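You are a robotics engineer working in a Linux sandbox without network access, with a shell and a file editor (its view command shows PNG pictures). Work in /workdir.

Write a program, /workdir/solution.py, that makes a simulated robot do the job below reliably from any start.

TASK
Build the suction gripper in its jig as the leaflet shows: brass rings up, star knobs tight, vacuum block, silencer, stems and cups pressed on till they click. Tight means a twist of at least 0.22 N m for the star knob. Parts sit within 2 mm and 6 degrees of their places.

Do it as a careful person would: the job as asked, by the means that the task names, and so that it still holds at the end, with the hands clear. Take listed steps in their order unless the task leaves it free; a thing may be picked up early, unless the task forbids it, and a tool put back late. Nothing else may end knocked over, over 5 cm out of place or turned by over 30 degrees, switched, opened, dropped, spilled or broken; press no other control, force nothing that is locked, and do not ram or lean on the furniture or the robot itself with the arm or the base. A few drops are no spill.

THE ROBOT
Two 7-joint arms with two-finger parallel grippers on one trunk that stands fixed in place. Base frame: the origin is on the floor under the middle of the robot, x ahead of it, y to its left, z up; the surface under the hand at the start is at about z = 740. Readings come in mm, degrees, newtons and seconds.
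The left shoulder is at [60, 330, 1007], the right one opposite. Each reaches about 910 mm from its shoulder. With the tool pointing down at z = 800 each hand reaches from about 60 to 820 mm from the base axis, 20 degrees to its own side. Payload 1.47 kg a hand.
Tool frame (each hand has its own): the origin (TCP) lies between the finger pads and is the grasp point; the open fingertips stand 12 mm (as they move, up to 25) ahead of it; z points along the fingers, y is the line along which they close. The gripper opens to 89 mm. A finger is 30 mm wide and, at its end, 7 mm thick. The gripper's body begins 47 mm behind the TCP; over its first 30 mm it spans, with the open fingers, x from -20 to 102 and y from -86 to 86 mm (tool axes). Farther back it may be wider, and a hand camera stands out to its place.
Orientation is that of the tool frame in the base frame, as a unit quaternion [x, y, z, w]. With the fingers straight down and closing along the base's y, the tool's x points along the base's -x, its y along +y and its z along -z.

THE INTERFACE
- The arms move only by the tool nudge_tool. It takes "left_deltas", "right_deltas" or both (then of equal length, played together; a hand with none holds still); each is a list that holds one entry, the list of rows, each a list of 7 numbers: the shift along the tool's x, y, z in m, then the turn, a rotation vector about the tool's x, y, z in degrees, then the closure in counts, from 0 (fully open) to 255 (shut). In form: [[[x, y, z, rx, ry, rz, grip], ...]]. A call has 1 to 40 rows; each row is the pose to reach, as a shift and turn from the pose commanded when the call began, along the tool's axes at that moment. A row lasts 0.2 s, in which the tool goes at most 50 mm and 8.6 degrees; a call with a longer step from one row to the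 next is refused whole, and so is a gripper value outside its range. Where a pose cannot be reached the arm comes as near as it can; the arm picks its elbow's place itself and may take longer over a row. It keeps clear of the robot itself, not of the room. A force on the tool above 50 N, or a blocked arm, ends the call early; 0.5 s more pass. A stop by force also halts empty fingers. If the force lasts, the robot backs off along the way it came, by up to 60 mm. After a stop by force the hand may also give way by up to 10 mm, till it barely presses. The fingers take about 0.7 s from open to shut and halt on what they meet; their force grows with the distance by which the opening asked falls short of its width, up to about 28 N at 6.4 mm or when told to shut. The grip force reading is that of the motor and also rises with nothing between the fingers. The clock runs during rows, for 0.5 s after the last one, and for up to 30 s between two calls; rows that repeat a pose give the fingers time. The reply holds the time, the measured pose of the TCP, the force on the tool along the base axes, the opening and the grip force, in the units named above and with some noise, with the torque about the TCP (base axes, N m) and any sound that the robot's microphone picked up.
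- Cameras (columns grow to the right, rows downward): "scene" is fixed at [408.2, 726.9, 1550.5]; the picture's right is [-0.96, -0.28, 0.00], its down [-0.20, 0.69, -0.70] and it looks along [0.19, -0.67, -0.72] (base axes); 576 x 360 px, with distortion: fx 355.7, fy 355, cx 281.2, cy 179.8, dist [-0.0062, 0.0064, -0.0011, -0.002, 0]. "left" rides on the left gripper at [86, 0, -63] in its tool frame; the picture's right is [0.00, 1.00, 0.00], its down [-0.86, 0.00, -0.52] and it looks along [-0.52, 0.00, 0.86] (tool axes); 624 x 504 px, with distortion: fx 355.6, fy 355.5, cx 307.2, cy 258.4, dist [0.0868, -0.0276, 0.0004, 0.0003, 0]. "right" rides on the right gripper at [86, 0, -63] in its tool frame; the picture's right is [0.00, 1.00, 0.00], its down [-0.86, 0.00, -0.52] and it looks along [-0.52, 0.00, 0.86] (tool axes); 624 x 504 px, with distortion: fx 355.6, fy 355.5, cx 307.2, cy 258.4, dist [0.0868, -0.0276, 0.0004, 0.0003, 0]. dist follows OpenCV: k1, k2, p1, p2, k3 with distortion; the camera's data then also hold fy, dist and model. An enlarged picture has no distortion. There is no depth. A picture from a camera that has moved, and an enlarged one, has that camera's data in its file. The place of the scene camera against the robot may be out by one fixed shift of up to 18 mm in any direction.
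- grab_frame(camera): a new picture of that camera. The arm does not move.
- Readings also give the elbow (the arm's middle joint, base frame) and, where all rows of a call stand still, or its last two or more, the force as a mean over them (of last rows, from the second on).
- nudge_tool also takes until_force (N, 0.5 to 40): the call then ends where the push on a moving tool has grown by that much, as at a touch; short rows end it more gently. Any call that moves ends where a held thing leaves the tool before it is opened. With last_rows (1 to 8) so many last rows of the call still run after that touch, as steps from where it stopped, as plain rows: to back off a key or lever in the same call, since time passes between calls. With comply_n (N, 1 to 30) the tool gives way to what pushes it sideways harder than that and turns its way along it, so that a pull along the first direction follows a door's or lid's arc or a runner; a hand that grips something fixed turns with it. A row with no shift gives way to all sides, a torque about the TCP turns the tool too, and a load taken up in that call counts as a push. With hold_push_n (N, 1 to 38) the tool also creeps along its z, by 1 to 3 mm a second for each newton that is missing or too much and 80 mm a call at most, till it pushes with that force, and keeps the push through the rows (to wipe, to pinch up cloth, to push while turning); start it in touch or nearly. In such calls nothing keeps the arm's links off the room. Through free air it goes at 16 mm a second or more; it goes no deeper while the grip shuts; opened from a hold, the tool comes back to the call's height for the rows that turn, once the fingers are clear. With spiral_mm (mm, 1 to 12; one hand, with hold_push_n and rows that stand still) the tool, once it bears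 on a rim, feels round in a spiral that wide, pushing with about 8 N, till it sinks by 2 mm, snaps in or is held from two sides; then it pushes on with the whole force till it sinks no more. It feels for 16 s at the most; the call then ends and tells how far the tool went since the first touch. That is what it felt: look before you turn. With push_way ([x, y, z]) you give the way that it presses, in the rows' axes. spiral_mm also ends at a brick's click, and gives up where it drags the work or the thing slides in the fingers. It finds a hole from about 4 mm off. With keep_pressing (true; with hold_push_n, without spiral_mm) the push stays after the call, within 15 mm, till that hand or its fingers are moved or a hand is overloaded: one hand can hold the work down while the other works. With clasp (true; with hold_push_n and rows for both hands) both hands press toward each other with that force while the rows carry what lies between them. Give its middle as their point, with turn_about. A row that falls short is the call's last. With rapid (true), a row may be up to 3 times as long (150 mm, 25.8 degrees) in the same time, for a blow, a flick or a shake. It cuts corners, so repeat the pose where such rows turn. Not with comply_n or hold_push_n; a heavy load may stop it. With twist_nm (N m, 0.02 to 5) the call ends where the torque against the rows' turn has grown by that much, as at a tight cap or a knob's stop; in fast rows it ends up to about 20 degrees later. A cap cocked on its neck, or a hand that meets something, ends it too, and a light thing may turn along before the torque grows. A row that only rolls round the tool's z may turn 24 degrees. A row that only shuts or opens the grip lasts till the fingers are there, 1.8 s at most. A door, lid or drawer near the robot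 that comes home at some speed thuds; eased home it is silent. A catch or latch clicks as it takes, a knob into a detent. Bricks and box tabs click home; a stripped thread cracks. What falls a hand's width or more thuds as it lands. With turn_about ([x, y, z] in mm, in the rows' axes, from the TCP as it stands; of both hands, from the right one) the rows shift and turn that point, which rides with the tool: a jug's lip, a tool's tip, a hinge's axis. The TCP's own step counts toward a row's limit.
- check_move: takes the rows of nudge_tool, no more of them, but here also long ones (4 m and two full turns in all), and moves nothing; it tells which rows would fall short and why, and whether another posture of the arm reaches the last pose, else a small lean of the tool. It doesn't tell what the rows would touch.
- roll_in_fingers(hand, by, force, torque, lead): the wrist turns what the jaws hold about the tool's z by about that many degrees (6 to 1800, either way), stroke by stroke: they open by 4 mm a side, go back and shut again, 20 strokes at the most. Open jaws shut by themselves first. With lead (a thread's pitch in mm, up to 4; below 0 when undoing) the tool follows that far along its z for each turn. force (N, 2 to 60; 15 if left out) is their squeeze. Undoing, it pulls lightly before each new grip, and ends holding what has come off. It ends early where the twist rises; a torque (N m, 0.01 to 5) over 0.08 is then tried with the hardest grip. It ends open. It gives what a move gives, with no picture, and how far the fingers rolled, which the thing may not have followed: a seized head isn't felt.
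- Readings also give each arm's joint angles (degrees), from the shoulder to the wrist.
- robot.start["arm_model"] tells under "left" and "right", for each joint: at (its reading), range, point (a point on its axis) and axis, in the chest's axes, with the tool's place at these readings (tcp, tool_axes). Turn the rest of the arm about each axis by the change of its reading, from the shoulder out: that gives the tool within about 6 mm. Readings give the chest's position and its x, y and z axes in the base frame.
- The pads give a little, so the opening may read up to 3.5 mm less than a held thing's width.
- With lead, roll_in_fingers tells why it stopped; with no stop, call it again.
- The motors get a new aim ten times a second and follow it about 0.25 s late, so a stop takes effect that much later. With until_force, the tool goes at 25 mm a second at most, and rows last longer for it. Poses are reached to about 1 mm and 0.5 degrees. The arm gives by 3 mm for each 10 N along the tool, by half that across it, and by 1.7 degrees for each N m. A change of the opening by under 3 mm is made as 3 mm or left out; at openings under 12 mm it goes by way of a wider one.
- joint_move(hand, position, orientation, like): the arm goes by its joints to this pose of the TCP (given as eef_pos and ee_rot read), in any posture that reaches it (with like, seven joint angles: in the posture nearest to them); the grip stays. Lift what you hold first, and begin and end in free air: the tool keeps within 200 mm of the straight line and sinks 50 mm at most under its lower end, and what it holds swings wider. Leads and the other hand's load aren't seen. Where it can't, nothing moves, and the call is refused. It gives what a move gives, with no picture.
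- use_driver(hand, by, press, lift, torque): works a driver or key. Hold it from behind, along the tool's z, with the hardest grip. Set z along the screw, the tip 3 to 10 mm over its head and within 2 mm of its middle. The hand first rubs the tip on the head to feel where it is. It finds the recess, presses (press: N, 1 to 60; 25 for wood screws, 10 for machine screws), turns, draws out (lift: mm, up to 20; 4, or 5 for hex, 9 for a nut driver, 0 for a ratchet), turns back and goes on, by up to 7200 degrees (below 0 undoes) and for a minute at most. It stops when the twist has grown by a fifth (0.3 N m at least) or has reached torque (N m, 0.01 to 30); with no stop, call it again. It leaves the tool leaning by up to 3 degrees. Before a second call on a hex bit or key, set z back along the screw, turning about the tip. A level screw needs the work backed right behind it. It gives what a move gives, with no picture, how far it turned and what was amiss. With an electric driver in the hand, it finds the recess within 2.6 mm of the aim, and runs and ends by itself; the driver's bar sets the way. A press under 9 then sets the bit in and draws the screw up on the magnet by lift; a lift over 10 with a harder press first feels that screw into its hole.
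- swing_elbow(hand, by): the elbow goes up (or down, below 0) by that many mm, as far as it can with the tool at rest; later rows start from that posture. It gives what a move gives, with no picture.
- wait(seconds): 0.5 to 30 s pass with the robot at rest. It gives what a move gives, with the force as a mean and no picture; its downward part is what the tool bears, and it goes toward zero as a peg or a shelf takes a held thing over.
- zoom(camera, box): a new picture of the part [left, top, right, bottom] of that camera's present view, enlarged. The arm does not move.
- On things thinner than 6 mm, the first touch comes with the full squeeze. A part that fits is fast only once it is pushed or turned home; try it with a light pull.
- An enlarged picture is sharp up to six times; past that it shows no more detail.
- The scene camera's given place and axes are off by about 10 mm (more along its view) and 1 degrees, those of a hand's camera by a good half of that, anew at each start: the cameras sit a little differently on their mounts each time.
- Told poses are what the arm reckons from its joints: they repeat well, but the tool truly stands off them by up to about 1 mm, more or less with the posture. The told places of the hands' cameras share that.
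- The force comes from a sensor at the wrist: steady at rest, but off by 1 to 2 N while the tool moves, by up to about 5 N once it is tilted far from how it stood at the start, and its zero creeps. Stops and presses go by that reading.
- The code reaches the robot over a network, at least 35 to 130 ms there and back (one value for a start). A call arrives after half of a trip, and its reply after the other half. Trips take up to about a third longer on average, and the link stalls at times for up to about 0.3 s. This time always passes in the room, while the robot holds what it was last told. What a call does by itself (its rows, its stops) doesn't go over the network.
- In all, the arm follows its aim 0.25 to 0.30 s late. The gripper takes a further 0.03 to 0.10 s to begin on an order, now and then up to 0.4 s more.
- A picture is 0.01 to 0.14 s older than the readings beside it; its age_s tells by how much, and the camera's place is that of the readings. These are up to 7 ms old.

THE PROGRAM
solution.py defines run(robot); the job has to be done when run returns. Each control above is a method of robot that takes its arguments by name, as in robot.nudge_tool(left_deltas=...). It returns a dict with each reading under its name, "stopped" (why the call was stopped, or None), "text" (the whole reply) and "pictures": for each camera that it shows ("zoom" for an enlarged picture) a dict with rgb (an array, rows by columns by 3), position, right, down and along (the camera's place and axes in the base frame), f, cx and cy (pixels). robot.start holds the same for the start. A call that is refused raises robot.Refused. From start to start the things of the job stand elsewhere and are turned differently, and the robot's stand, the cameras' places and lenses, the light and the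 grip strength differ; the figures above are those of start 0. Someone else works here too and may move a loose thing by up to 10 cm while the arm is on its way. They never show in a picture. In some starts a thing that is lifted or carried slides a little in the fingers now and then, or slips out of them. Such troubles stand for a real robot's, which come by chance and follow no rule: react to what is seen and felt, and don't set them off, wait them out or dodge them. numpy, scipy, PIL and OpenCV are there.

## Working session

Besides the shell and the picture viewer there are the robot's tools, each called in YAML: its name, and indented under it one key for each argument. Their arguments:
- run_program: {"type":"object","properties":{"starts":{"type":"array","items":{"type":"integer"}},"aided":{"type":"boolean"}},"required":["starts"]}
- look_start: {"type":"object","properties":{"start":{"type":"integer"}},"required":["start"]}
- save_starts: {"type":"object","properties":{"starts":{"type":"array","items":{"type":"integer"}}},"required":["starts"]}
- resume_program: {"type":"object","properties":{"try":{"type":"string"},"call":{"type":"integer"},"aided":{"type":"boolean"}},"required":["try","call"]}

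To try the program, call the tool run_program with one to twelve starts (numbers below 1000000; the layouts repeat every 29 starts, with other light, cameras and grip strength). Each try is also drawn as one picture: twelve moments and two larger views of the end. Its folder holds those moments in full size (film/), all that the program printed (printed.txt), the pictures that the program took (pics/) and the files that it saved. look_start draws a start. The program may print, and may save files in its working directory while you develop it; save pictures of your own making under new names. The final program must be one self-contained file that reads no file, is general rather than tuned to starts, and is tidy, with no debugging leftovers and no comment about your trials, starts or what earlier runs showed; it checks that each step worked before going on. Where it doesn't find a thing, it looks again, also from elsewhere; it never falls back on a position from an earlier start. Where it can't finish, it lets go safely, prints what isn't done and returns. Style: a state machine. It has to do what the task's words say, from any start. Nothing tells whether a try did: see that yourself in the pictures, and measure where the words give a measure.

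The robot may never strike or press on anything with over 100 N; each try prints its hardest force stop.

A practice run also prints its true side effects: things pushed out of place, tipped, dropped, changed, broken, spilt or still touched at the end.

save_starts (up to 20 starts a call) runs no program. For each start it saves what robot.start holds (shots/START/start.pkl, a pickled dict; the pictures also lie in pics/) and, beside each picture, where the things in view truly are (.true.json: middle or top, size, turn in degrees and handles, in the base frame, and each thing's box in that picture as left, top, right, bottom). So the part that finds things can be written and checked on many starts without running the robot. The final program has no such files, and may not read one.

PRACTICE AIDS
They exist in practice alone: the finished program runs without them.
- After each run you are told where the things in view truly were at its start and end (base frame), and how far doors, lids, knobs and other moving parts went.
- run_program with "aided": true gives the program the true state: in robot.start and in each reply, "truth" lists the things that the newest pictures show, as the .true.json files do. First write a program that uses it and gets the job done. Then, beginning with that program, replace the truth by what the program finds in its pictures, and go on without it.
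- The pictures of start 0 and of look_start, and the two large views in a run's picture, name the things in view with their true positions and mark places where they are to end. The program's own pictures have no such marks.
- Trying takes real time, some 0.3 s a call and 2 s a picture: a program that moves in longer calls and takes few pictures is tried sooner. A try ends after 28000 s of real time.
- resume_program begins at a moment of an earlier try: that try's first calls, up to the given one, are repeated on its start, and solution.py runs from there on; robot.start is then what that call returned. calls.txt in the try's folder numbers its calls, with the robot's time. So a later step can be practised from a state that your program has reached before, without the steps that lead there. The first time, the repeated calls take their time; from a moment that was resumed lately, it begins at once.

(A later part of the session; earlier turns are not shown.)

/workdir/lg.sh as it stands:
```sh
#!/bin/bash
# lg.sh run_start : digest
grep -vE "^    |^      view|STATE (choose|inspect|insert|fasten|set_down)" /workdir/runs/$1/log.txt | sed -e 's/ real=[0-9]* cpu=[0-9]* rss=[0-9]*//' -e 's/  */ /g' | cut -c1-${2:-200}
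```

```bash
cd /workdir && ./lg.sh 018_start4 170 | grep -vE "FOUND|STATE (recover|search)|CONFIRM $|DRIFT" | awk '/did not close/{skip=1;n++;buf="";next} /^STATE pick/{if(buf)print buf; buf=$0; next} {buf=buf"\n"$0} END{print buf; print n}' | head -90
```

```text
STATE survey t=0.0 call 0 
STATE pick t=54.8 call 42 main beam r at [330. 245. 769.] q 0.71 tilt 0 w 25/37 sw 0 cost 0.0 least 1.0 -> seat [ 471. -100. 754.] tilt 0 op 37 sw 0 cost 0.1
 CONFIRM main beam q 0.95 moved 1.2 truth d [-1.5 1.1 -0.1] tilt 0
 HELD main beam shift [ 0.2 0.6 -0.7] turn [0. 0.6 0.1] q 0.94 truth d [-1. 0.8 -0.3] tilt 0
 SEATED q 0.89 truth d [-0.8 0.5 -0.2] tilt 0
 MISFIT main beam [0.3 0.2 0.3 0.1]
STATE pick t=113.4 call 63 cross arm l at [465. 98. 746.] q 0.95 tilt 0 w 25/37 sw 0 cost 0.0 least 1.0 -> seat [ 471. -186. 790.] tilt 0 op 37 sw 0 cost 1.1
 CONFIRM cross arm q 0.98 moved 0.4 truth d [-0.9 -0.3 -0.1] tilt 0
 HELD cross arm shift [-0.1 -0.2 -0. ] turn [-0. -0.2 0.1] q 0.98 truth d [-0.6 -0. 0.4] tilt 0
 SEATED q 0.91 truth d [-0.8 -0.2 0.8] tilt 0
 MISFIT cross arm [ 0.6 -0.8 0.1 0. ]
STATE pick t=153.2 call 85 cross arm l at [611. 225. 746.] q 0.88 tilt 0 w 25/37 sw 0 cost 0.0 least 1.0 -> seat [471. -15. 790.] tilt 0 op 37 sw 0 cost 1.3
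 CONFIRM cross arm q 0.97 moved 0.9 truth d [-1.4 0.2 -0.1] tilt 0
 HELD cross arm shift [-0.1 -0.1 0.2] turn [-0.1 -0.2 0.2] q 0.90 truth d [-0.8 0.1 0.5] tilt 0
 SEATED q 0.91 truth d [-1.1 0.7 -0.4] tilt 0
 MISFIT cross arm [0.4 0.4 0.4 0.3]
STATE pick t=664.1 call 397 star knob l at [488. 234. 751.] q 0.74 tilt 0 w 38/50 sw 0 cost 1.0 least 1.0 -> seat [ 470. -185. 809.] tilt 0 op 50 sw 0 cost 0.0
 CONFIRM star knob q 0.98 moved 0.6 truth d [-0.6 -0.3 0.3] tilt 0
 HELD star knob shift [-2.1 -0.1 0.9] turn [-0.2 -0.2 -0.7] q 0.90 truth d [-1. -2.6 1.2] tilt 0
 SEATED q 0.00 truth d [ 98. 99.4 -64.8] tilt 0
 CONFIRM vacuum block q 0.74 moved 0.9 truth d [-1. 0. 0.] tilt 0 | suction cup q 0.62 moved 1.4 truth d [-1.6 -0.2 0. ] tilt 0 | cup stem q 0.60 moved 3.2 truth d [-1.2 
 CONFIRM vacuum block q 0.81 moved 0.7 truth d [-0.3 0.2 0.1] tilt 0 | suction cup q 0.75 moved 1.3 truth d [-0.4 -0. 0. ] tilt 0 | cup stem q 0.80 moved 2.3 truth d [-0.
STATE pick t=705.8 call 427 star knob r at [569. -87. 751.] q 0.81 tilt 0 w 38/50 sw 0 cost 1.5 least 1.0 -> seat [ 470. -185. 809.] tilt 0 op 50 sw 0 cost 0.0
 CONFIRM star knob q 0.98 moved 2.3 truth d [ 0.7 -0. 0.3] tilt 0
 HELD star knob shift [-1.8 0.5 0.7] turn [ 0.5 -0. -0.3] q 0.94 truth d [-0.6 -2.8 0.8] tilt 1
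 SEATED q 0.00 truth d [ -30.9 -107.9 -65.6] tilt 37
 CONFIRM vacuum block q 0.67 moved 0.9 truth d [-0.6 1.1 0.1] tilt 0 | suction cup q 0.74 moved 1.2 truth d [-0.9 1.1 0. ] tilt 0 | cup stem q 0.63 moved 0.5 truth d [-0.
 CONFIRM vacuum block q 0.56 moved 0.7 truth d [-0.5 0.4 0.1] tilt 0 | suction cup q 0.90 moved 0.9 truth d [-0.1 0.5 0. ] tilt 0 | cup stem q 0.70 moved 5.8 truth d [-0.
 CONFIRM vacuum block q 0.64 moved 0.1 truth d [-0.6 0.5 0.1] tilt 0 | cup stem q 0.51 moved 3.4 truth d [-4.1 -0.6 0.5] tilt 92 | silencer q 0.72 moved 1.1 truth d [-0.9
STATE pick t=768.9 call 464 star knob r at [ 438. -294. 751.] q 0.47 tilt 0 w 34/46 sw 0 cost 0.4 least 1.0 -> seat [ 470. -186. 809.] tilt 0 op 46 sw 0 cost 0.0
 CONFIRM vacuum block q 0.98 moved 1.1 truth d [0.5 0.6 0.1] tilt 0 | star knob GONE q 0.47 moved 0.0 truth d [0.5 0.3 3.3] tilt 37 | star knob GONE q 0.54 moved 0.0 trut
 CONFIRM vacuum block q 0.74 moved 1.3 truth d [-0.7 0.8 0.2] tilt 0 | cup stem q 0.66 moved 1.8 truth d [-0.6 1.1 0.5] tilt 92 | cup stem q 0.69 moved 0.8 truth d [-1.2 
 CONFIRM vacuum block q 0.67 moved 0.8 truth d [-0.5 0.1 0.2] tilt 0 | cup stem q 0.64 moved 4.1 truth d [-3.5 -1.6 0.5] tilt 92 | cup stem q 0.72 moved 0.8 truth d [-0.6
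STATE pick t=787.2 call 474 star knob r at [ 440. -294. 751.] q 0.45 tilt 0 w 34/46 sw 0 cost 0.8 least 1.0 -> seat [ 470. -186. 809.] tilt 0 op 46 sw 0 cost 0.0
 CONFIRM vacuum block q 0.72 moved 0.7 truth d [-1.2 0.2 0.2] tilt 0 | star knob q 0.47 moved 2.7 truth d [ 1.2 -0.6 3.2] tilt 37 | star knob GONE q 0.47 moved 0.0 truth 
STATE pick t=797.7 call 478 star knob r at [ 438. -293. 751.] q 0.47 tilt 0 w 34/46 sw 0 cost 0.6 least 1.0 -> seat [ 470. -186. 809.] tilt 0 op 46 sw 0 cost 0.0
 CONFIRM vacuum block q 1.00 moved 1.7 truth d [0.5 0.6 0.2] tilt 0 | star knob GONE q 0.47 moved 0.0 truth d [ 1.2 -0.6 3.2] tilt 37
 CONFIRM vacuum block q 0.70 moved 1.2 truth d [-0.7 0.8 0.2] tilt 0 | cup stem q 0.67 moved 1.0 truth d [-0.8 1.4 0.5] tilt 92 | cup stem q 0.70 moved 0.7 truth d [-1.2 
 CONFIRM vacuum block q 0.69 moved 0.8 truth d [-0.3 0.2 0.3] tilt 0 | cup stem q 0.83 moved 4.2 truth d [0.1 0.5 0.5] tilt 92 | cup stem q 0.72 moved 1.0 truth d [-0.6 0
 CONFIRM vacuum block q 0.83 moved 0.5 truth d [-0.6 0.6 0.3] tilt 0 | cup stem q 0.48 moved 0.6 truth d [-4. -0. 0.5] tilt 92 | silencer q 0.71 moved 0.6 truth d [-0.9 1
 CONFIRM vacuum block q 0.87 moved 0.2 truth d [-0.8 0.5 0.3] tilt 0 | cup stem q 0.65 moved 0.4 truth d [-0.2 0.8 0.5] tilt 92 | cup stem q 0.76 moved 0.3 truth d [-0.5 
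 CONFIRM suction cup q 0.67 moved 1.2 truth d [-1.3 0.9 0. ] tilt 0 | suction cup q 0.70 moved 0.8 truth d [-1. 1.4 0. ] tilt 0 | cup stem q 0.79 moved 0.6 truth d [-0.9 
 CONFIRM cup stem q 0.75 moved 3.6 truth d [-0.8 1.6 0.5] tilt 92
 CONFIRM suction cup q 0.76 moved 0.7 truth d [-0.5 0.8 0. ] tilt 0 | silencer q 0.72 moved 0.5 truth d [-0.5 0.8 0.1] tilt 90
 CONFIRM suction cup q 0.78 moved 0.3 truth d [-1.1 1.2 0. ] tilt 0 | cup stem q 0.80 moved 0.7 truth d [-0.4 0.1 0.5] tilt 92 | silencer q 0.79 moved 0.4 truth d [-0.7 0
 CONFIRM suction cup q 0.78 moved 0.3 truth d [-1.2 1.5 0. ] tilt 0
STATE pick t=880.9 call 534 cup stem r at [ 558. -397. 749.] q 0.75 tilt 0 w 18/30 sw 0 cost 1.6 least 1.0 -> SPOT [ 418. -538. 750.] tilt 0 op 30 sw 0 cost 1.5
 CONFIRM cup stem q 0.79 moved 0.7 truth d [-1.3 1.2 0.5] tilt 92 | silencer q 0.82 moved 0.6 truth d [-0.5 1.1 0. ] tilt 90
 CONFIRM vacuum block q 0.65 moved 0.4 truth d [-0.4 0.6 0.3] tilt 0 | cup stem q 0.70 moved 1.0 truth d [-0.5 0.9 0.5] tilt 92 | silencer q 0.69 moved 0.1 truth d [-0.6 
 CONFIRM vacuum block q 0.63 moved 0.1 truth d [-0.4 0.5 0.4] tilt 0 | cup stem q 0.52 moved 2.1 truth d [-2.4 1.6 0.5] tilt 92 | silencer q 0.68 moved 0.1 truth d [-0.6 
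 CONFIRM vacuum block q 0.57 moved 0.1 truth d [-0.5 0.4 0.4] tilt 0 | cup stem q 0.80 moved 0.6 truth d [-0. 0.5 0.5] tilt 92 | silencer q 0.75 moved 0.5 truth d [-0.4 0
 CONFIRM vacuum block q 0.64 moved 0.4 truth d [-0.7 0.7 0.4] tilt 0 | cup stem q 0.73 moved 2.7 truth d [-2.4 -0.7 0.5] tilt 92 | silencer q 0.72 moved 0.8 truth d [-1.1
STATE pick t=935.1 call 559 star knob r at [ 439. -294. 751.] q 0.46 tilt 0 w 34/46 sw 0 cost 0.4 least 1.0 -> seat [ 470. -186. 809.] tilt 0 op 46 sw 0 cost 0.0
 CONFIRM vacuum block q 0.95 moved 1.8 truth d [1.2 0.8 0.3] tilt 0 | star knob GONE q 0.57 moved 0.0 truth d [-2.2 8.9 2. ] tilt 90 | star knob GONE q 0.46 moved 0.0 tru
 CONFIRM vacuum block q 0.76 moved 2.0 truth d [-0.8 0.6 0.3] tilt 0 | cup stem q 0.69 moved 0.3 truth d [-0.7 0.8 0.6] tilt 92 | cup stem q 0.66 moved 2.2 truth d [-1.3 
 CONFIRM vacuum block q 0.64 moved 0.7 truth d [-0.3 0.1 0.3] tilt 0 | cup stem q 0.80 moved 2.9 truth d [0.2 0.4 0.5] tilt 92 | cup stem q 0.70 moved 0.4 truth d [-0.6 0
 CONFIRM vacuum block q 0.69 moved 0.6 truth d [-0.3 0.7 0.4] tilt 0 | silencer q 0.68 moved 0.7 truth d [-0.7 1.2 0.1] tilt 90 | star knob q 0.61 moved 7.7 truth d [-1.5
STATE pick t=962.4 call 572 star knob r at [ 438. -294. 751.] q 0.47 tilt 0 w 34/46 sw 0 cost 0.4 least 1.0 -> seat [ 470. -186. 809.] tilt 0 op 46 sw 0 cost 0.0
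 CONFIRM vacuum block q 0.98 moved 0.9 truth d [0.6 0.7 0.3] tilt 0 | star knob GONE q 0.61 moved 0.0 truth d [-1.5 8.8 2. ] tilt 90 | star knob GONE q 0.47 moved 0.0 tru
 CONFIRM vacuum block q 0.76 moved 1.5 truth d [-0.9 0.8 0.3] tilt 0 | cup stem q 0.66 moved 0.6 truth d [-0.7 1. 0.6] tilt 92 | cup stem q 0.67 moved 0.8 truth d [-1.2 0
 CONFIRM vacuum block q 0.64 moved 1.0 truth d [-0.1 0.2 0.3] tilt 0 | cup stem q 0.80 moved 0.3 truth d [0.5 0.5 0.5] tilt 92 | cup stem q 0.71 moved 0.8 truth d [-0.4 0
STATE pick t=980.3 call 582 star knob r at [ 430. -292. 757.] q 0.48 tilt 0 w 38/50 sw 0 cost 1.4 least 1.0 -> seat [ 470. -186. 809.] tilt 90 op 50 sw 40 cost 0.4
 CONFIRM vacuum block q 0.99 moved 0.8 truth d [0.7 0.5 0.4] tilt 0 | star knob GONE q 0.51 moved 0.0 truth d [-2.4 1. 2. ] tilt 90 | star knob GONE q 0.48 moved 0.0 trut
 CONFIRM vacuum block q 0.66 moved 1.4 truth d [-0.7 0.7 0.4] tilt 0 | cup stem q 0.68 moved 0.7 truth d [-0.8 0.9 0.6] tilt 92 | cup stem q 0.69 moved 1.2 truth d [-1.3 
 CONFIRM vacuum block q 0.68 moved 0.9 truth d [-0.3 -0. 0.4] tilt 0 | cup stem q 0.80 moved 0.5 truth d [0.1 0.2 0.5] tilt 92 | cup stem q 0.71 moved 0.7 truth d [-0.6 0
 CONFIRM vacuum block q 0.70 moved 0.7 truth d [-0.5 0.7 0.4] tilt 0 | silencer q 0.68 moved 0.8 truth d [-0.8 1.1 0. ] tilt 90 | star knob q 0.56 moved 4.2 truth d [-1.2
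STATE pick t=1007.3 call 595 star knob r at [ 438. -294. 751.] q 0.45 tilt 0 w 34/46 sw 0 cost 0.4 least 1.0 -> seat [ 470. -186. 809.] tilt 0 op 46 sw 0 cost 0.0
 CONFIRM vacuum block q 0.98 moved 1.1 truth d [0.6 0.7 0.4] tilt 0 | star knob GONE q 0.56 moved 0.0 truth d [-1.2 1.7 2. ] tilt 90 | star knob GONE q 0.45 moved 0.0 tru
 CONFIRM vacuum block q 0.74 moved 1.2 truth d [-0.4 0.3 0.4] tilt 0 | cup stem q 0.70 moved 0.5 truth d [-0.4 0.6 0.6] tilt 92 | cup stem q 0.69 moved 0.2 truth d [-0.9 
 CONFIRM vacuum block q 0.65 moved 0.5 truth d [-0.1 -0. 0.4] tilt 0 | cup stem q 0.78 moved 0.2 truth d [0.2 0.3 0.6] tilt 92 | cup stem q 0.68 moved 0.4 truth d [-0.5 0
STATE pick t=1026.0 call 605 star knob r at [ 430. -292. 757.] q 0.48 tilt 0 w 38/50 sw 0 cost 1.4 least 1.0 -> seat [ 470. -186. 809.] tilt 90 op 50 sw 40 cost 0.4
 CONFIRM vacuum block q 0.99 moved 1.0 truth d [0.8 0.6 0.4] tilt 0 | star knob GONE q 0.46 moved 0.0 truth d [1.7 1.5 2. ] tilt 90 | star knob GONE q 0.48 moved 0.0 trut
 CONFIRM vacuum block q 0.65 moved 1.4 truth d [-0.6 0.7 0.5] tilt 0 | cup stem q 0.71 moved 0.8 truth d [-0.7 1. 0.6] tilt 92 | cup stem q 0.70 moved 0.9 truth d [-1.2 0
 CONFIRM vacuum block q 0.65 moved 0.4 truth d [-0.6 0.2 0.5] tilt 0 | cup stem q 0.73 moved 0.7 truth d [-0.7 0.6 0.5] tilt 92 | silencer q 0.69 moved 0.5 truth d [-0.8 
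 CONFIRM vacuum block q 0.60 moved 0.6 truth d [0. 0.1 0.5] tilt 0 | cup stem q 0.61 moved 4.7 truth d [-4.4 -0.8 0.5] tilt 92 | cup stem q 0.69 moved 0.4 truth d [-0.7 0
 CONFIRM vacuum block q 0.64 moved 0.7 truth d [-0.4 0.6 0.5] tilt 0 | silencer q 0.69 moved 0.9 truth d [-0.8 1. 0.1] tilt 90 | star knob q 0.53 moved 3.5 truth d [-1.4 
STATE pick t=1063.2 call 621 star knob r at [ 439. -294. 751.] q 0.47 tilt 0 w 34/46 sw 0 cost 0.4 least 1.0 -> seat [ 470. -186. 809.] tilt 0 op 46 sw 0 cost 0.0
 CONFIRM vacuum block q 0.97 moved 1.2 truth d [0.7 0.7 0.5] tilt 0 | star knob GONE q 0.53 moved 0.0 truth d [-1.4 1.6 2. ] tilt 90 | star knob GONE q 0.47 moved 0.0 tru
 CONFIRM vacuum block q 0.74 moved 1.4 truth d [-0.7 0.7 0.5] tilt 0 | cup stem q 0.69 moved 0.1 truth d [-0.6 1. 0.6] tilt 92 | cup stem q 0.69 moved 0.5 truth d [-1.1 0
 CONFIRM vacuum block q 0.65 moved 0.6 truth d [-0.4 0.2 0.5] tilt 0 | cup stem q 0.80 moved 4.4 truth d [-0.1 0.4 0.6] tilt 92 | cup stem q 0.66 moved 0.7 truth d [-1. 0
STATE pick t=1080.8 call 631 star knob r at [ 430. -293. 757.] q 0.47 tilt 0 w 38/50 sw 0 cost 1.4 least 1.0 -> seat [ 470. -186. 809.] tilt 90 op 50 sw 40 cost 0.4
 CONFIRM vacuum block q 0.99 moved 1.3 truth d [0.7 0.8 0.5] tilt 0 | star knob GONE q 0.47 moved 0.0 truth d [ 1. 10.3 2. ] tilt 90 | star knob GONE q 0.47 moved 0.0 tru
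 CONFIRM vacuum block q 0.64 moved 1.4 truth d [-0.7 0.6 0.5] tilt 0 | cup stem q 0.67 moved 0.6 truth d [-0.7 0.9 0.6] tilt 92 | cup stem q 0.68 moved 0.5 truth d [-1.2 
 CONFIRM vacuum block q 0.69 moved 0.9 truth d [-0.2 -0. 0.5] tilt 0 | cup stem q 0.78 moved 0.3 truth d [0.1 0.3 0.6] tilt 92 | cup stem q 0.71 moved 0.7 truth d [-0.6 0
 CONFIRM vacuum block q 0.73 moved 0.8 truth d [-0.5 0.7 0.6] tilt 0 | silencer q 0.72 moved 0.8 truth d [-0.9 1.2 0.1] tilt 90
STATE pick t=1108.0 call 644 star knob r at [ 438. -294. 751.] q 0.46 tilt 0 w 34/46 sw 0 cost 0.4 least 1.0 -> seat [ 470. -186. 809.] tilt 0 op 46 sw 0 cost 0.0
 CONFIRM vacuum block q 0.96 moved 1.8 truth d [1.3 0.9 0.5] tilt 0 | star knob GONE q 0.46 moved 0.0 truth d [0.5 0.4 3.3] tilt 37 | star knob GONE q 0.51 moved 0.0 trut
 CONFIRM vacuum block q 0.76 moved 2.1 truth d [-0.7 0.4 0.5] tilt 0 | cup stem q 0.68 moved 0.4 truth d [-0.6 0.6 0.6] tilt 92 | cup stem q 0.70 moved 0.5 truth d [-1.1 
 CONFIRM vacuum block q 0.64 moved 0.7 truth d [-0.2 0. 0.5] tilt 0 | cup stem q 0.79 moved 0.1 truth d [0.2 0.3 0.6] tilt 92 | cup stem q 0.69 moved 0.3 truth d [-0.7 0.
```

```bash
cd /workdir && wc src/*.py tmp/hook.py && cat src/a_geom.py src/b_models.py
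```

```text
  189  1090  7903 src/a_geom.py
  184  1454  9100 src/b_models.py
  474  3091 24412 src/c_vision.py
  199  1087  9039 src/d_arm.py
  113   647  5222 src/e_bench.py
  353  2220 18407 src/f_plan.py
  399  2044 18971 src/g_task.py
   91   428  5669 tmp/hook.py
 2002 12061 98723 total
import heapq
import itertools
from dataclasses import dataclass, replace
from enum import Enum, auto
from functools import lru_cache

import cv2
import numpy as np
from scipy.optimize import least_squares
from scipy.spatial.transform import Rotation

UP = np.array([0.0, 0.0, 1.0])
TABLE = 740.0
MAT, GREY, RED, ORANGE, YELLOW, BLUE, CREAM, DARK = (1 << i for i in range(8))


# ------------------------------------------------------------------ geometry

def unit(v):
    v = np.asarray(v, float)
    return v / np.maximum(np.linalg.norm(v, axis=-1, keepdims=True), 1e-9)


def dot(a, b):
    return (a * b).sum(-1)


def shift(x=0.0, y=0.0, z=0.0):
    pose = np.eye(4)
    pose[:3, 3] = x, y, z
    return pose


def turn(x=0.0, y=0.0, z=0.0):
    """Pose that turns by a rotation vector in degrees."""
    pose = np.eye(4)
    pose[:3, :3] = cv2.Rodrigues(np.radians(np.array([x, y, z], float)))[0]
    return pose


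def small(v):
    """Pose from a shift (mm) and a rotation vector (degrees)."""
    return shift(*v[:3]) @ turn(*v[3:6])


def vector(pose):
    return np.r_[pose[:3, 3], Rotation.from_matrix(pose[:3, :3]).as_rotvec(degrees=True)]


def inv(pose):
    return np.linalg.inv(pose)


def apply(pose, points):
    return np.asarray(points, float) @ pose[:3, :3].T + pose[:3, 3]


def heading(direction):
    return float(np.degrees(np.arctan2(direction[1], direction[0])))


def angle_between(a, b):
    return float(np.degrees(np.arccos(np.clip(unit(a) @ unit(b), -1, 1))))


def wrap(angle, period=360.0):
    return (angle + period / 2) % period - period / 2


def within(points, low, high):
    return ((points > low) & (points < high)).all(-1)


def spaced(a, b, step):
    """Evenly spread points between a and b, without the ends."""
    a, b = np.asarray(a, float), np.asarray(b, float)
    n = max(1, round(np.linalg.norm(b - a) / step))
    return a + np.multiply.outer((np.arange(n) + 0.5) / n, b - a)


def circle(x, y, z, r, step):
    t = np.linspace(0, 2 * np.pi, max(8, round(2 * np.pi * r / step)), endpoint=False)
    return np.c_[x + r * np.cos(t), y + r * np.sin(t), z + 0 * t], np.c_[-np.sin(t), np.cos(t), 0 * t]


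def loop(corners):
    return [(corners[i - 1], corners[i]) for i in range(len(corners))]


def rectangle(x0, x1, y0, y1, z):
    return loop([(x0, y0, z), (x1, y0, z), (x1, y1, z), (x0, y1, z)])


def uprights(x0, x1, y0, y1, z0, z1):
    return [((x, y, z0), (x, y, z1)) for x in (x0, x1) for y in (y0, y1)]


def wireframe(x0, x1, y0, y1, z0, z1):
    return rectangle(x0, x1, y0, y1, z0) + rectangle(x0, x1, y0, y1, z1) + uprights(x0, x1, y0, y1, z0, z1)


class Shape:
    """A rigid form: its solids, their coloured skin, and the edges that a camera can see on it.

    boxes are (x0, x1, y0, y1, z0, z1, colour); cones and cores are (x, y, z0, r0, z1, r1, colour)
    about z, and cones also show an outline; lines are (from, to); rings are (x, y, z, r) about z;
    bores are rings that lie sunk in the top and show from above.
    """

    def __init__(self, boxes=(), cones=(), cores=(), lines=(), rings=(), bores=(), step=2.0, grain=4.0, see_through=False):
        boxes = np.array(boxes, float).reshape(-1, 7)
        self.low = np.minimum(boxes[:, 0:6:2], boxes[:, 1:6:2])
        self.high = np.maximum(boxes[:, 0:6:2], boxes[:, 1:6:2])
        self.cones = np.array(cones, float).reshape(-1, 7)
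        self.rounds = np.array([*cones, *cores], float).reshape(-1, 7)
        self.step, self.see_through = step, see_through
        self.bores = [circle(*ring, step / 2) for ring in bores]
        strokes = [(np.zeros((0, 3)), np.zeros((0, 3)))] + [circle(*ring, step) for ring in rings]
        strokes += [self.stroke(a, b) for a, b in lines]
        self.points, self.tangents = (np.vstack(part) for part in zip(*strokes))
        patches = []
        for low, high, colour in zip(self.low, self.high, boxes[:, 6]):
            ticks = [np.r_[a, spaced(a, b, grain), b] for a, b in zip(low, high)]
            grid = np.stack(np.meshgrid(*ticks), -1).reshape(-1, 3)
            faces = ((grid == low) | (grid == high)).sum(1)
            patches += [(grid[faces == 1], colour), (grid[faces > 1], 0)]
        for x, y, z0, r0, z1, r1, colour in self.rounds:
            patches += [(circle(x, y, z, r, grain)[0], colour) for z, r in spaced((z0, r0), (z1, r1), grain)]
            for z, rim in ((z0, r0), (z1, r1)):
                patches += [(circle(x, y, z, r, grain)[0], colour) for r in spaced(0, rim, grain)]
                patches.append((circle(x, y, z, rim, grain)[0], 0))
        skin = np.vstack([points for points, _ in patches])
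        colours = np.concatenate([np.full(len(points), int(colour)) for points, colour in patches])
        outside = self.distance(skin) > -0.3
        self.skin, self.colours = skin[outside], colours[outside]
        self.bounds = self.skin.min(0), self.skin.max(0)
        self.centre = sum(self.bounds) / 2
        self.radius = np.linalg.norm(self.skin - self.centre, axis=1).max()

    def stroke(self, a, b):
        points = spaced(a, b, self.step)
        return points, np.tile(unit(np.subtract(b, a)), (len(points), 1))

    def edges(self, eye):
        """The edge points that can be seen from the eye, and their directions."""
        strokes = [(self.points, self.tangents)]
        for x, y, z0, r0, z1, r1, _ in self.cones:
            rel = eye - [x, y, z0]
            c = (r0 + (r1 - r0) / (z1 - z0) * rel[2]) / max(np.hypot(rel[0], rel[1]), 1e-6)
            if abs(c) < 1:
                for t in np.arctan2(rel[1], rel[0]) + np.array([-1, 1]) * np.arccos(c):
                    strokes.append(self.stroke((x + r0 * np.cos(t), y + r0 * np.sin(t), z0),
                                               (x + r1 * np.cos(t), y + r1 * np.sin(t), z1)))
        points, tangents = (np.vstack(part) for part in zip(*strokes))
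        seen = ~self.hides(points, eye) | self.see_through
        strokes = [(points[seen], tangents[seen])] + self.bores * bool(eye[2] > np.hypot(eye[0], eye[1]))
        return tuple(np.vstack(part) for part in zip(*strokes))

    def hides(self, points, eye, grow=-0.2):
        """Which of the points this shape hides from the eye."""
        points = points[:, None]
        ray = eye - points
        ray = np.where(np.abs(ray) < 1e-6, 1e-6, ray)
        t0, t1 = (self.low - grow - points) / ray, (self.high + grow - points) / ray
        hidden = (np.maximum(np.minimum(t0, t1).max(2), 0) < np.minimum(np.maximum(t0, t1).min(2), 1)).any(1)
        x, y, z0, r0, z1, r1, _ = self.rounds.T
        (px, py, pz), (dx, dy, dz) = np.moveaxis(points, 2, 0), np.moveaxis(ray, 2, 0)
        t0, t1 = (z0 - grow - pz) / dz, (z1 + grow - pz) / dz
        low, high = np.maximum(np.minimum(t0, t1), 0), np.minimum(np.maximum(t0, t1), 1)
        nearest = np.clip(((x - px) * dx + (y - py) * dy) / (dx * dx + dy * dy), low, high)
        for t in (low, nearest, high):
            radius = r0 + (r1 - r0) * (pz + t * dz - z0) / (z1 - z0) + grow
            hidden |= ((low < high) & (np.hypot(px + t * dx - x, py + t * dy - y) < radius)).any(1)
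        return hidden

    def distance(self, points):
        """How far each point is from the shape; below zero inside it."""
        best = np.full(len(points), 1e4)
        for low, high in zip(self.low, self.high):
            best = np.minimum(best, beyond(*(np.abs(points - (low + high) / 2) - (high - low) / 2).T))
        for x, y, z0, r0, z1, r1, _ in self.rounds:
            radial = np.hypot(points[:, 0] - x, points[:, 1] - y) - np.interp(points[:, 2], (z0, z1), (r0, r1))
            best = np.minimum(best, beyond(radial, np.abs(points[:, 2] - (z0 + z1) / 2) - (z1 - z0) / 2))
        return best


def beyond(*gaps):
    """Signed distance from the gaps along perpendicular axes."""
    return np.sqrt(sum(np.maximum(gap, 0) ** 2 for gap in gaps)) + np.minimum(np.maximum.reduce(gaps), 0)


# ------------------------------------------------------------------ the things, in mm

SIDES = (-1, 1)
METAL = GREY | DARK


def lathe(profile, colour, ribs=(), bores=()):
    """A turned part from its (z, radius) profile."""
    cones = [(0, 0, z0, r0, z1, r1, colour) for (z0, r0), (z1, r1) in zip(profile, profile[1:]) if z1 > z0]
    return Shape(cones=cones, rings=[(0, 0, z, r) for z, r in [*profile, *ribs]], bores=bores, step=1.0, grain=3.0)


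def jig_shape():
    boxes = [(-61, 61, -129, 129, 0, 10, METAL), (-20, 20, -25.3, 25.3, 10, 14, BLUE)]
    lines = rectangle(-61, 61, -129, 129, 10) + wireframe(-27, 27, -34, 34, 10, 26) + rectangle(-20, 20, -25.3, 25.3, 26)
    for s in SIDES:
        y = 85 * s
        boxes += [(20 * s, 27 * s, -34, 34, 10, 26, BLUE), (-20, 20, 25.3 * s, 34 * s, 10, 26, BLUE),
                  (-10, 10, y - 10, y + 10, 10, 30, BLUE)]
        lines += wireframe(-10, 10, y - 10, y + 10, 10, 30)
        for x0, x1 in ((37, 47), (-37, -47)):
            boxes.append((x0, x1, y - 18.8, y + 18.8, 10, 50, BLUE))
            lines += rectangle(x0, x1, y - 18.8, y + 18.8, 10) + uprights(x0, x1, y - 18.8, y + 18.8, 10, 56)
            lines += [((x, y - 13.4, 50), (x, y + 13.4, 50)) for x in (x0, x1)]
            for k in SIDES:
                boxes.append((x0, x1, y + 13.4 * k, y + 18.8 * k, 50, 56, BLUE))
                lines += [((x0, y + 18.8 * k, 56), (x1, y + 18.8 * k, 56)), ((x0, y + 13.4 * k, 50), (x1, y + 13.4 * k, 50))]
    return Shape(boxes, lines=lines, step=3.0)


def rack_shape():
    boxes = [(-16.5, 16.5, -88, 88, 0, 14, CREAM), (-9, 9, -103, 103, 0, 3, 0)]
    rings = [(0, y, 14, 6.5) for y in (-36, 0, 36, 72)] + [(0, -68, 14, 5)]
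    return Shape(boxes, lines=rectangle(-16.5, 16.5, -88, 88, 14), rings=rings, step=3.0)


def bin_shape():
    lines = [((-114, -70, 0), (-114, 70, 0)), ((-120, -61, 80), (-120, 61, 80))]
    for s in SIDES:
        lines += [((-114, 70 * s, 0), (-118, 75 * s, 125)), ((-118, 75 * s, 125), (-60, 75 * s, 125))]
    return Shape([(-120, 117, -75, 75, 0, 125, YELLOW)], lines=lines, step=5.0, grain=10.0, see_through=True)


def leaflet_shape():
    """The leaflet on its stand; the origin is the middle of its lower edge."""
    def face(y, s):
        return 0.5 * s, y, 0.866 * s

    heights = (0, 6, 14, 24, 40, 60, 85, 115, 150, 190, 230, 265)
    boxes = [(0.577 * z0 - 1, 193, -211, 211, z0, z1, 0) for z0, z1 in zip(heights, heights[1:])]
    lines = [(face(y, 3), face(y, 188)) for y in (-210, -201, 0, 201, 210)]
    lines += [(face(y, 99), face(y, 188)) for y in (-100, 100)]
    lines += [(face(-201, s), face(201, s)) for s in (2, 11, 98, 187)]
    return Shape(boxes, lines=lines, step=8.0, grain=12.0, see_through=True)


def beam_shape():
    bar, foot = (-115, 115, -12.5, 12.5, 16, 36), (-24, 24, -17.7, 17.7, 0, 16)
    pegs = [(x * s, r, z) for s in SIDES for x, r, z in ((85, 3.9, 58), (15.2, 2.9, 42))]
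    return Shape([(*bar, METAL), (*foot, ORANGE)], cones=[(x, 0, 36, r, z, r, METAL) for x, r, z in pegs],
                 lines=wireframe(*bar) + wireframe(*foot), rings=[(x, 0, z - 1, r) for x, r, z in pegs])


def arm_shape():
    bar = (-85, 85, -12.5, 12.5, 0, 12)
    rings = [(70 * s, 0, 12, r) for s in SIDES for r in (7.3, 11)] + [(0, 0, 12, 5.3)]
    shape = Shape([(*bar, METAL)], lines=wireframe(*bar), rings=rings, step=1.5)
    ringed = (shape.skin[:, 2] > 11.9) & (np.hypot(np.abs(shape.skin[:, 0]) - 70, shape.skin[:, 1]) < 13)
    shape.colours[ringed] = 0
    brass = np.vstack([circle(70 * s, 0, 12, 9.2, 1.0)[0] for s in SIDES])
    shape.skin, shape.colours = np.vstack([shape.skin, brass]), np.r_[shape.colours, np.full(len(brass), YELLOW | CREAM)]
    return shape


def knob_shape():
    t = np.radians(np.arange(0, 360, 5))
    r = 17.6 + 1.4 * np.cos(6 * t)
    lines = [line for z in (6.5, 21.5) for line in loop(np.c_[r * np.cos(t), r * np.sin(t), z + 0 * t])]
    lobes = [(13.6 * np.cos(a), 13.6 * np.sin(a), 6.5, 5.2, 21.5, 5.2, ORANGE) for a in t[::12]]
    return Shape(cores=[(0, 0, 0, 10, 6.5, 10, ORANGE), (0, 0, 6.5, 16, 21.5, 16, ORANGE), *lobes],
                 lines=lines, rings=[(0, 0, 22, 4.7), (0, 0, 0, 4.7), (0, 0, 0, 10)])


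def block_shape():
    body = (-24, 24, -13, 13, 0, 24)
    rings = [(0, 0, 24, 5.2), (-15.2, 0, 0, 4), (15.2, 0, 0, 4)]
    return Shape([(*body, BLUE), (-30, 30, -4, 4, 10, 18, YELLOW)], lines=wireframe(*body), rings=rings, step=1.2)


@lru_cache(None)
def gripper_shape(opening):
    """Fingers, body, camera and wrist in the tool frame, at a whole number of mm of opening."""
    half, tip = opening / 2, fingertip(opening)
    knuckle = np.interp(opening, (0, 19, 44, 89), (54, 61, 72, 86))
    boxes = [(-24, 24, -51, 51, -100, -42, 0), (-36, 36, -51, 51, -150, -100, 0), (-57, -24, -30, 30, -120, -78, 0),
             (20, 100, -20, 20, -130, -80, 0), (70, 96, -14, 14, -104, -65, 0), (70, 108, -14, 14, -104, -80, 0)]
    for s in SIDES:
        boxes += [(-15, 15, half * s, (half + 7) * s, tip - 13, tip, 0),
                  (-15, 15, half * s, (half + 12) * s, tip - 38, tip - 13, 0),
                  (-17, 17, half * s, (half + 26) * s, tip - 56, tip - 36, 0),
                  (-19, 19, min(half, 25) * s, knuckle * s, -95, tip - 52, 0)]
    return Shape(boxes, cores=[(0, 0, -295, 46, -150, 44, 0)], grain=12.0)


def fingertip(opening):
    """How far the fingertips stand ahead of the TCP."""
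    return float(np.interp(opening, (0, 19, 44, 68, 89), (24.5, 25, 23.5, 19, 12)))


@dataclass
class Pinch:
    """A way to take a part: the pads close on `centre` along `axis` (None: any diameter), `width` apart.

    The fingers go down to `depth` below the centre; the face that they press on reaches `face` above it.
    """
    centre: tuple
    axis: tuple
    width: float
    depth: float
    face: float = 0.0
    cost: float = 0.0


@dataclass(eq=False)
class Kind:
    """A kind of thing, which looks the same every `period` degrees about its z (0: it is round).

    Its middle lies within `key_reach` of something of the colour `key`. `rests` are the ways it can lie,
    the handiest first. It enters its seat by `entry`, and stands `proud` of it until it is fastened;
    for that the fingertips come down to the height `top`, `work_opening` apart.
    """
    name: str
    shape: Shape
    period: float = 360.0
    key: int = 0
    key_reach: float = 0.0
    rests: tuple = ()
    pinches: tuple = ()
    entry: float = 0.0
    proud: float = 0.0
    top: float = 0.0
    work_opening: float = 0.0
    grip_opening: float = 0.0


X, Y, Z = np.eye(3)
UPRIGHT = np.eye(4)


def lying(height, angle, spin=0.0):
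    return shift(z=height) @ turn(y=angle) @ turn(z=spin)


JIG = Kind('jig', jig_shape(), 180, BLUE)
RACK = Kind('rack', rack_shape())
BIN = Kind('bin', bin_shape())
LEAFLET = Kind('leaflet', leaflet_shape())
BEAM = Kind('main beam', beam_shape(), 180, ORANGE, 20, (UPRIGHT,),
            tuple(Pinch((x, 0, 26), Y, 25, 9, 10, abs(x) / 25) for x in (0, -25, 25, -50, 50)), entry=12, top=90)
ARM = Kind('cross arm', arm_shape(), 180, METAL, 6, (UPRIGHT,),
           tuple(Pinch((x, 0, 6), Y, 25, 4, 6, abs(x) / 30) for x in (0, -18, 18, -40, 40, -66, 66)), entry=22, top=50)
KNOB = Kind('star knob', knob_shape(), 60, ORANGE, 6, (UPRIGHT, lying(17, 90, 30), lying(21.5, 180)),
            (*(Pinch((0, 0, 14), apply(turn(z=a), Y), 34.4, 6, 6) for a in (0, 60, 120)),
             *(Pinch((0, 0, 14), apply(turn(z=a), X), 37.6, 6, 6, 1.0) for a in (0, 60, 120))),
            entry=10, proud=7, top=9.5, work_opening=52)
BLOCK = Kind('vacuum block', block_shape(), 180, BLUE, 6, (UPRIGHT, lying(13, 90, 90), lying(24, 180)),
             (*(Pinch((x, 0, 12), Y, 26, 8, 10, abs(x) / 20) for x in (0, -12, 12)), Pinch((0, 0, 14), X, 60, 10, 0, 1.5)),
             entry=6, proud=1, top=24, work_opening=14)
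SILENCER = Kind('silencer', lathe([(0, 2.5), (1.5, 4), (10, 4), (10, 8), (36.4, 8), (38, 6.4)], GREY),
                0, GREY, 0, (lying(8, 90), lying(38, 180)),
                (Pinch((0, 0, 27), None, 16, 6.5, 2), Pinch((0, 0, 33), None, 16, 6.5, 2, 0.3),
                 Pinch((0, 0, 17), None, 16, 6.5, 2, 0.3), Pinch((0, 0, 19), Z, 38, 6.5, 0, 1.0)), entry=10, proud=1.5, top=38)
STEM = Kind('cup stem', lathe([(0, 4.8), (1.2, 6), (11.5, 6), (11.5, 9), (17.5, 9), (17.5, 6.8), (36.5, 6.8), (36.5, 8),
                               (40.5, 8), (40.5, 3.5), (47.9, 3.5), (49, 2.4)], 0,
                              ribs=[(z, 6.8) for z in (20.5, 22.5, 26.5, 28.5, 32.5, 34.5)]),
            0, 0, 0, (lying(9.6, 92.4),),
            (Pinch((0, 0, 15), None, 18, 7.5), Pinch((0, 0, 38.5), None, 16, 6.5, 0, 2.0),
             Pinch((0, 0, 24.5), Z, 49, 7, 0, 1.0)), entry=11.5, proud=1.5, top=49)
CUP = Kind('suction cup', lathe([(0, 9), (9, 9), (12, 12.5), (15, 9.7), (22, 14.9)], RED,
                                ribs=[(22, 13.9)], bores=[(0, 0, 15.8, 3.6)]),
           0, RED, 4, (UPRIGHT, lying(8.8, 75), lying(22, 180)), (Pinch((0, 0, 20), None, 30, 10),),
           entry=8.5, proud=1.5, top=22, work_opening=18, grip_opening=19)
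```

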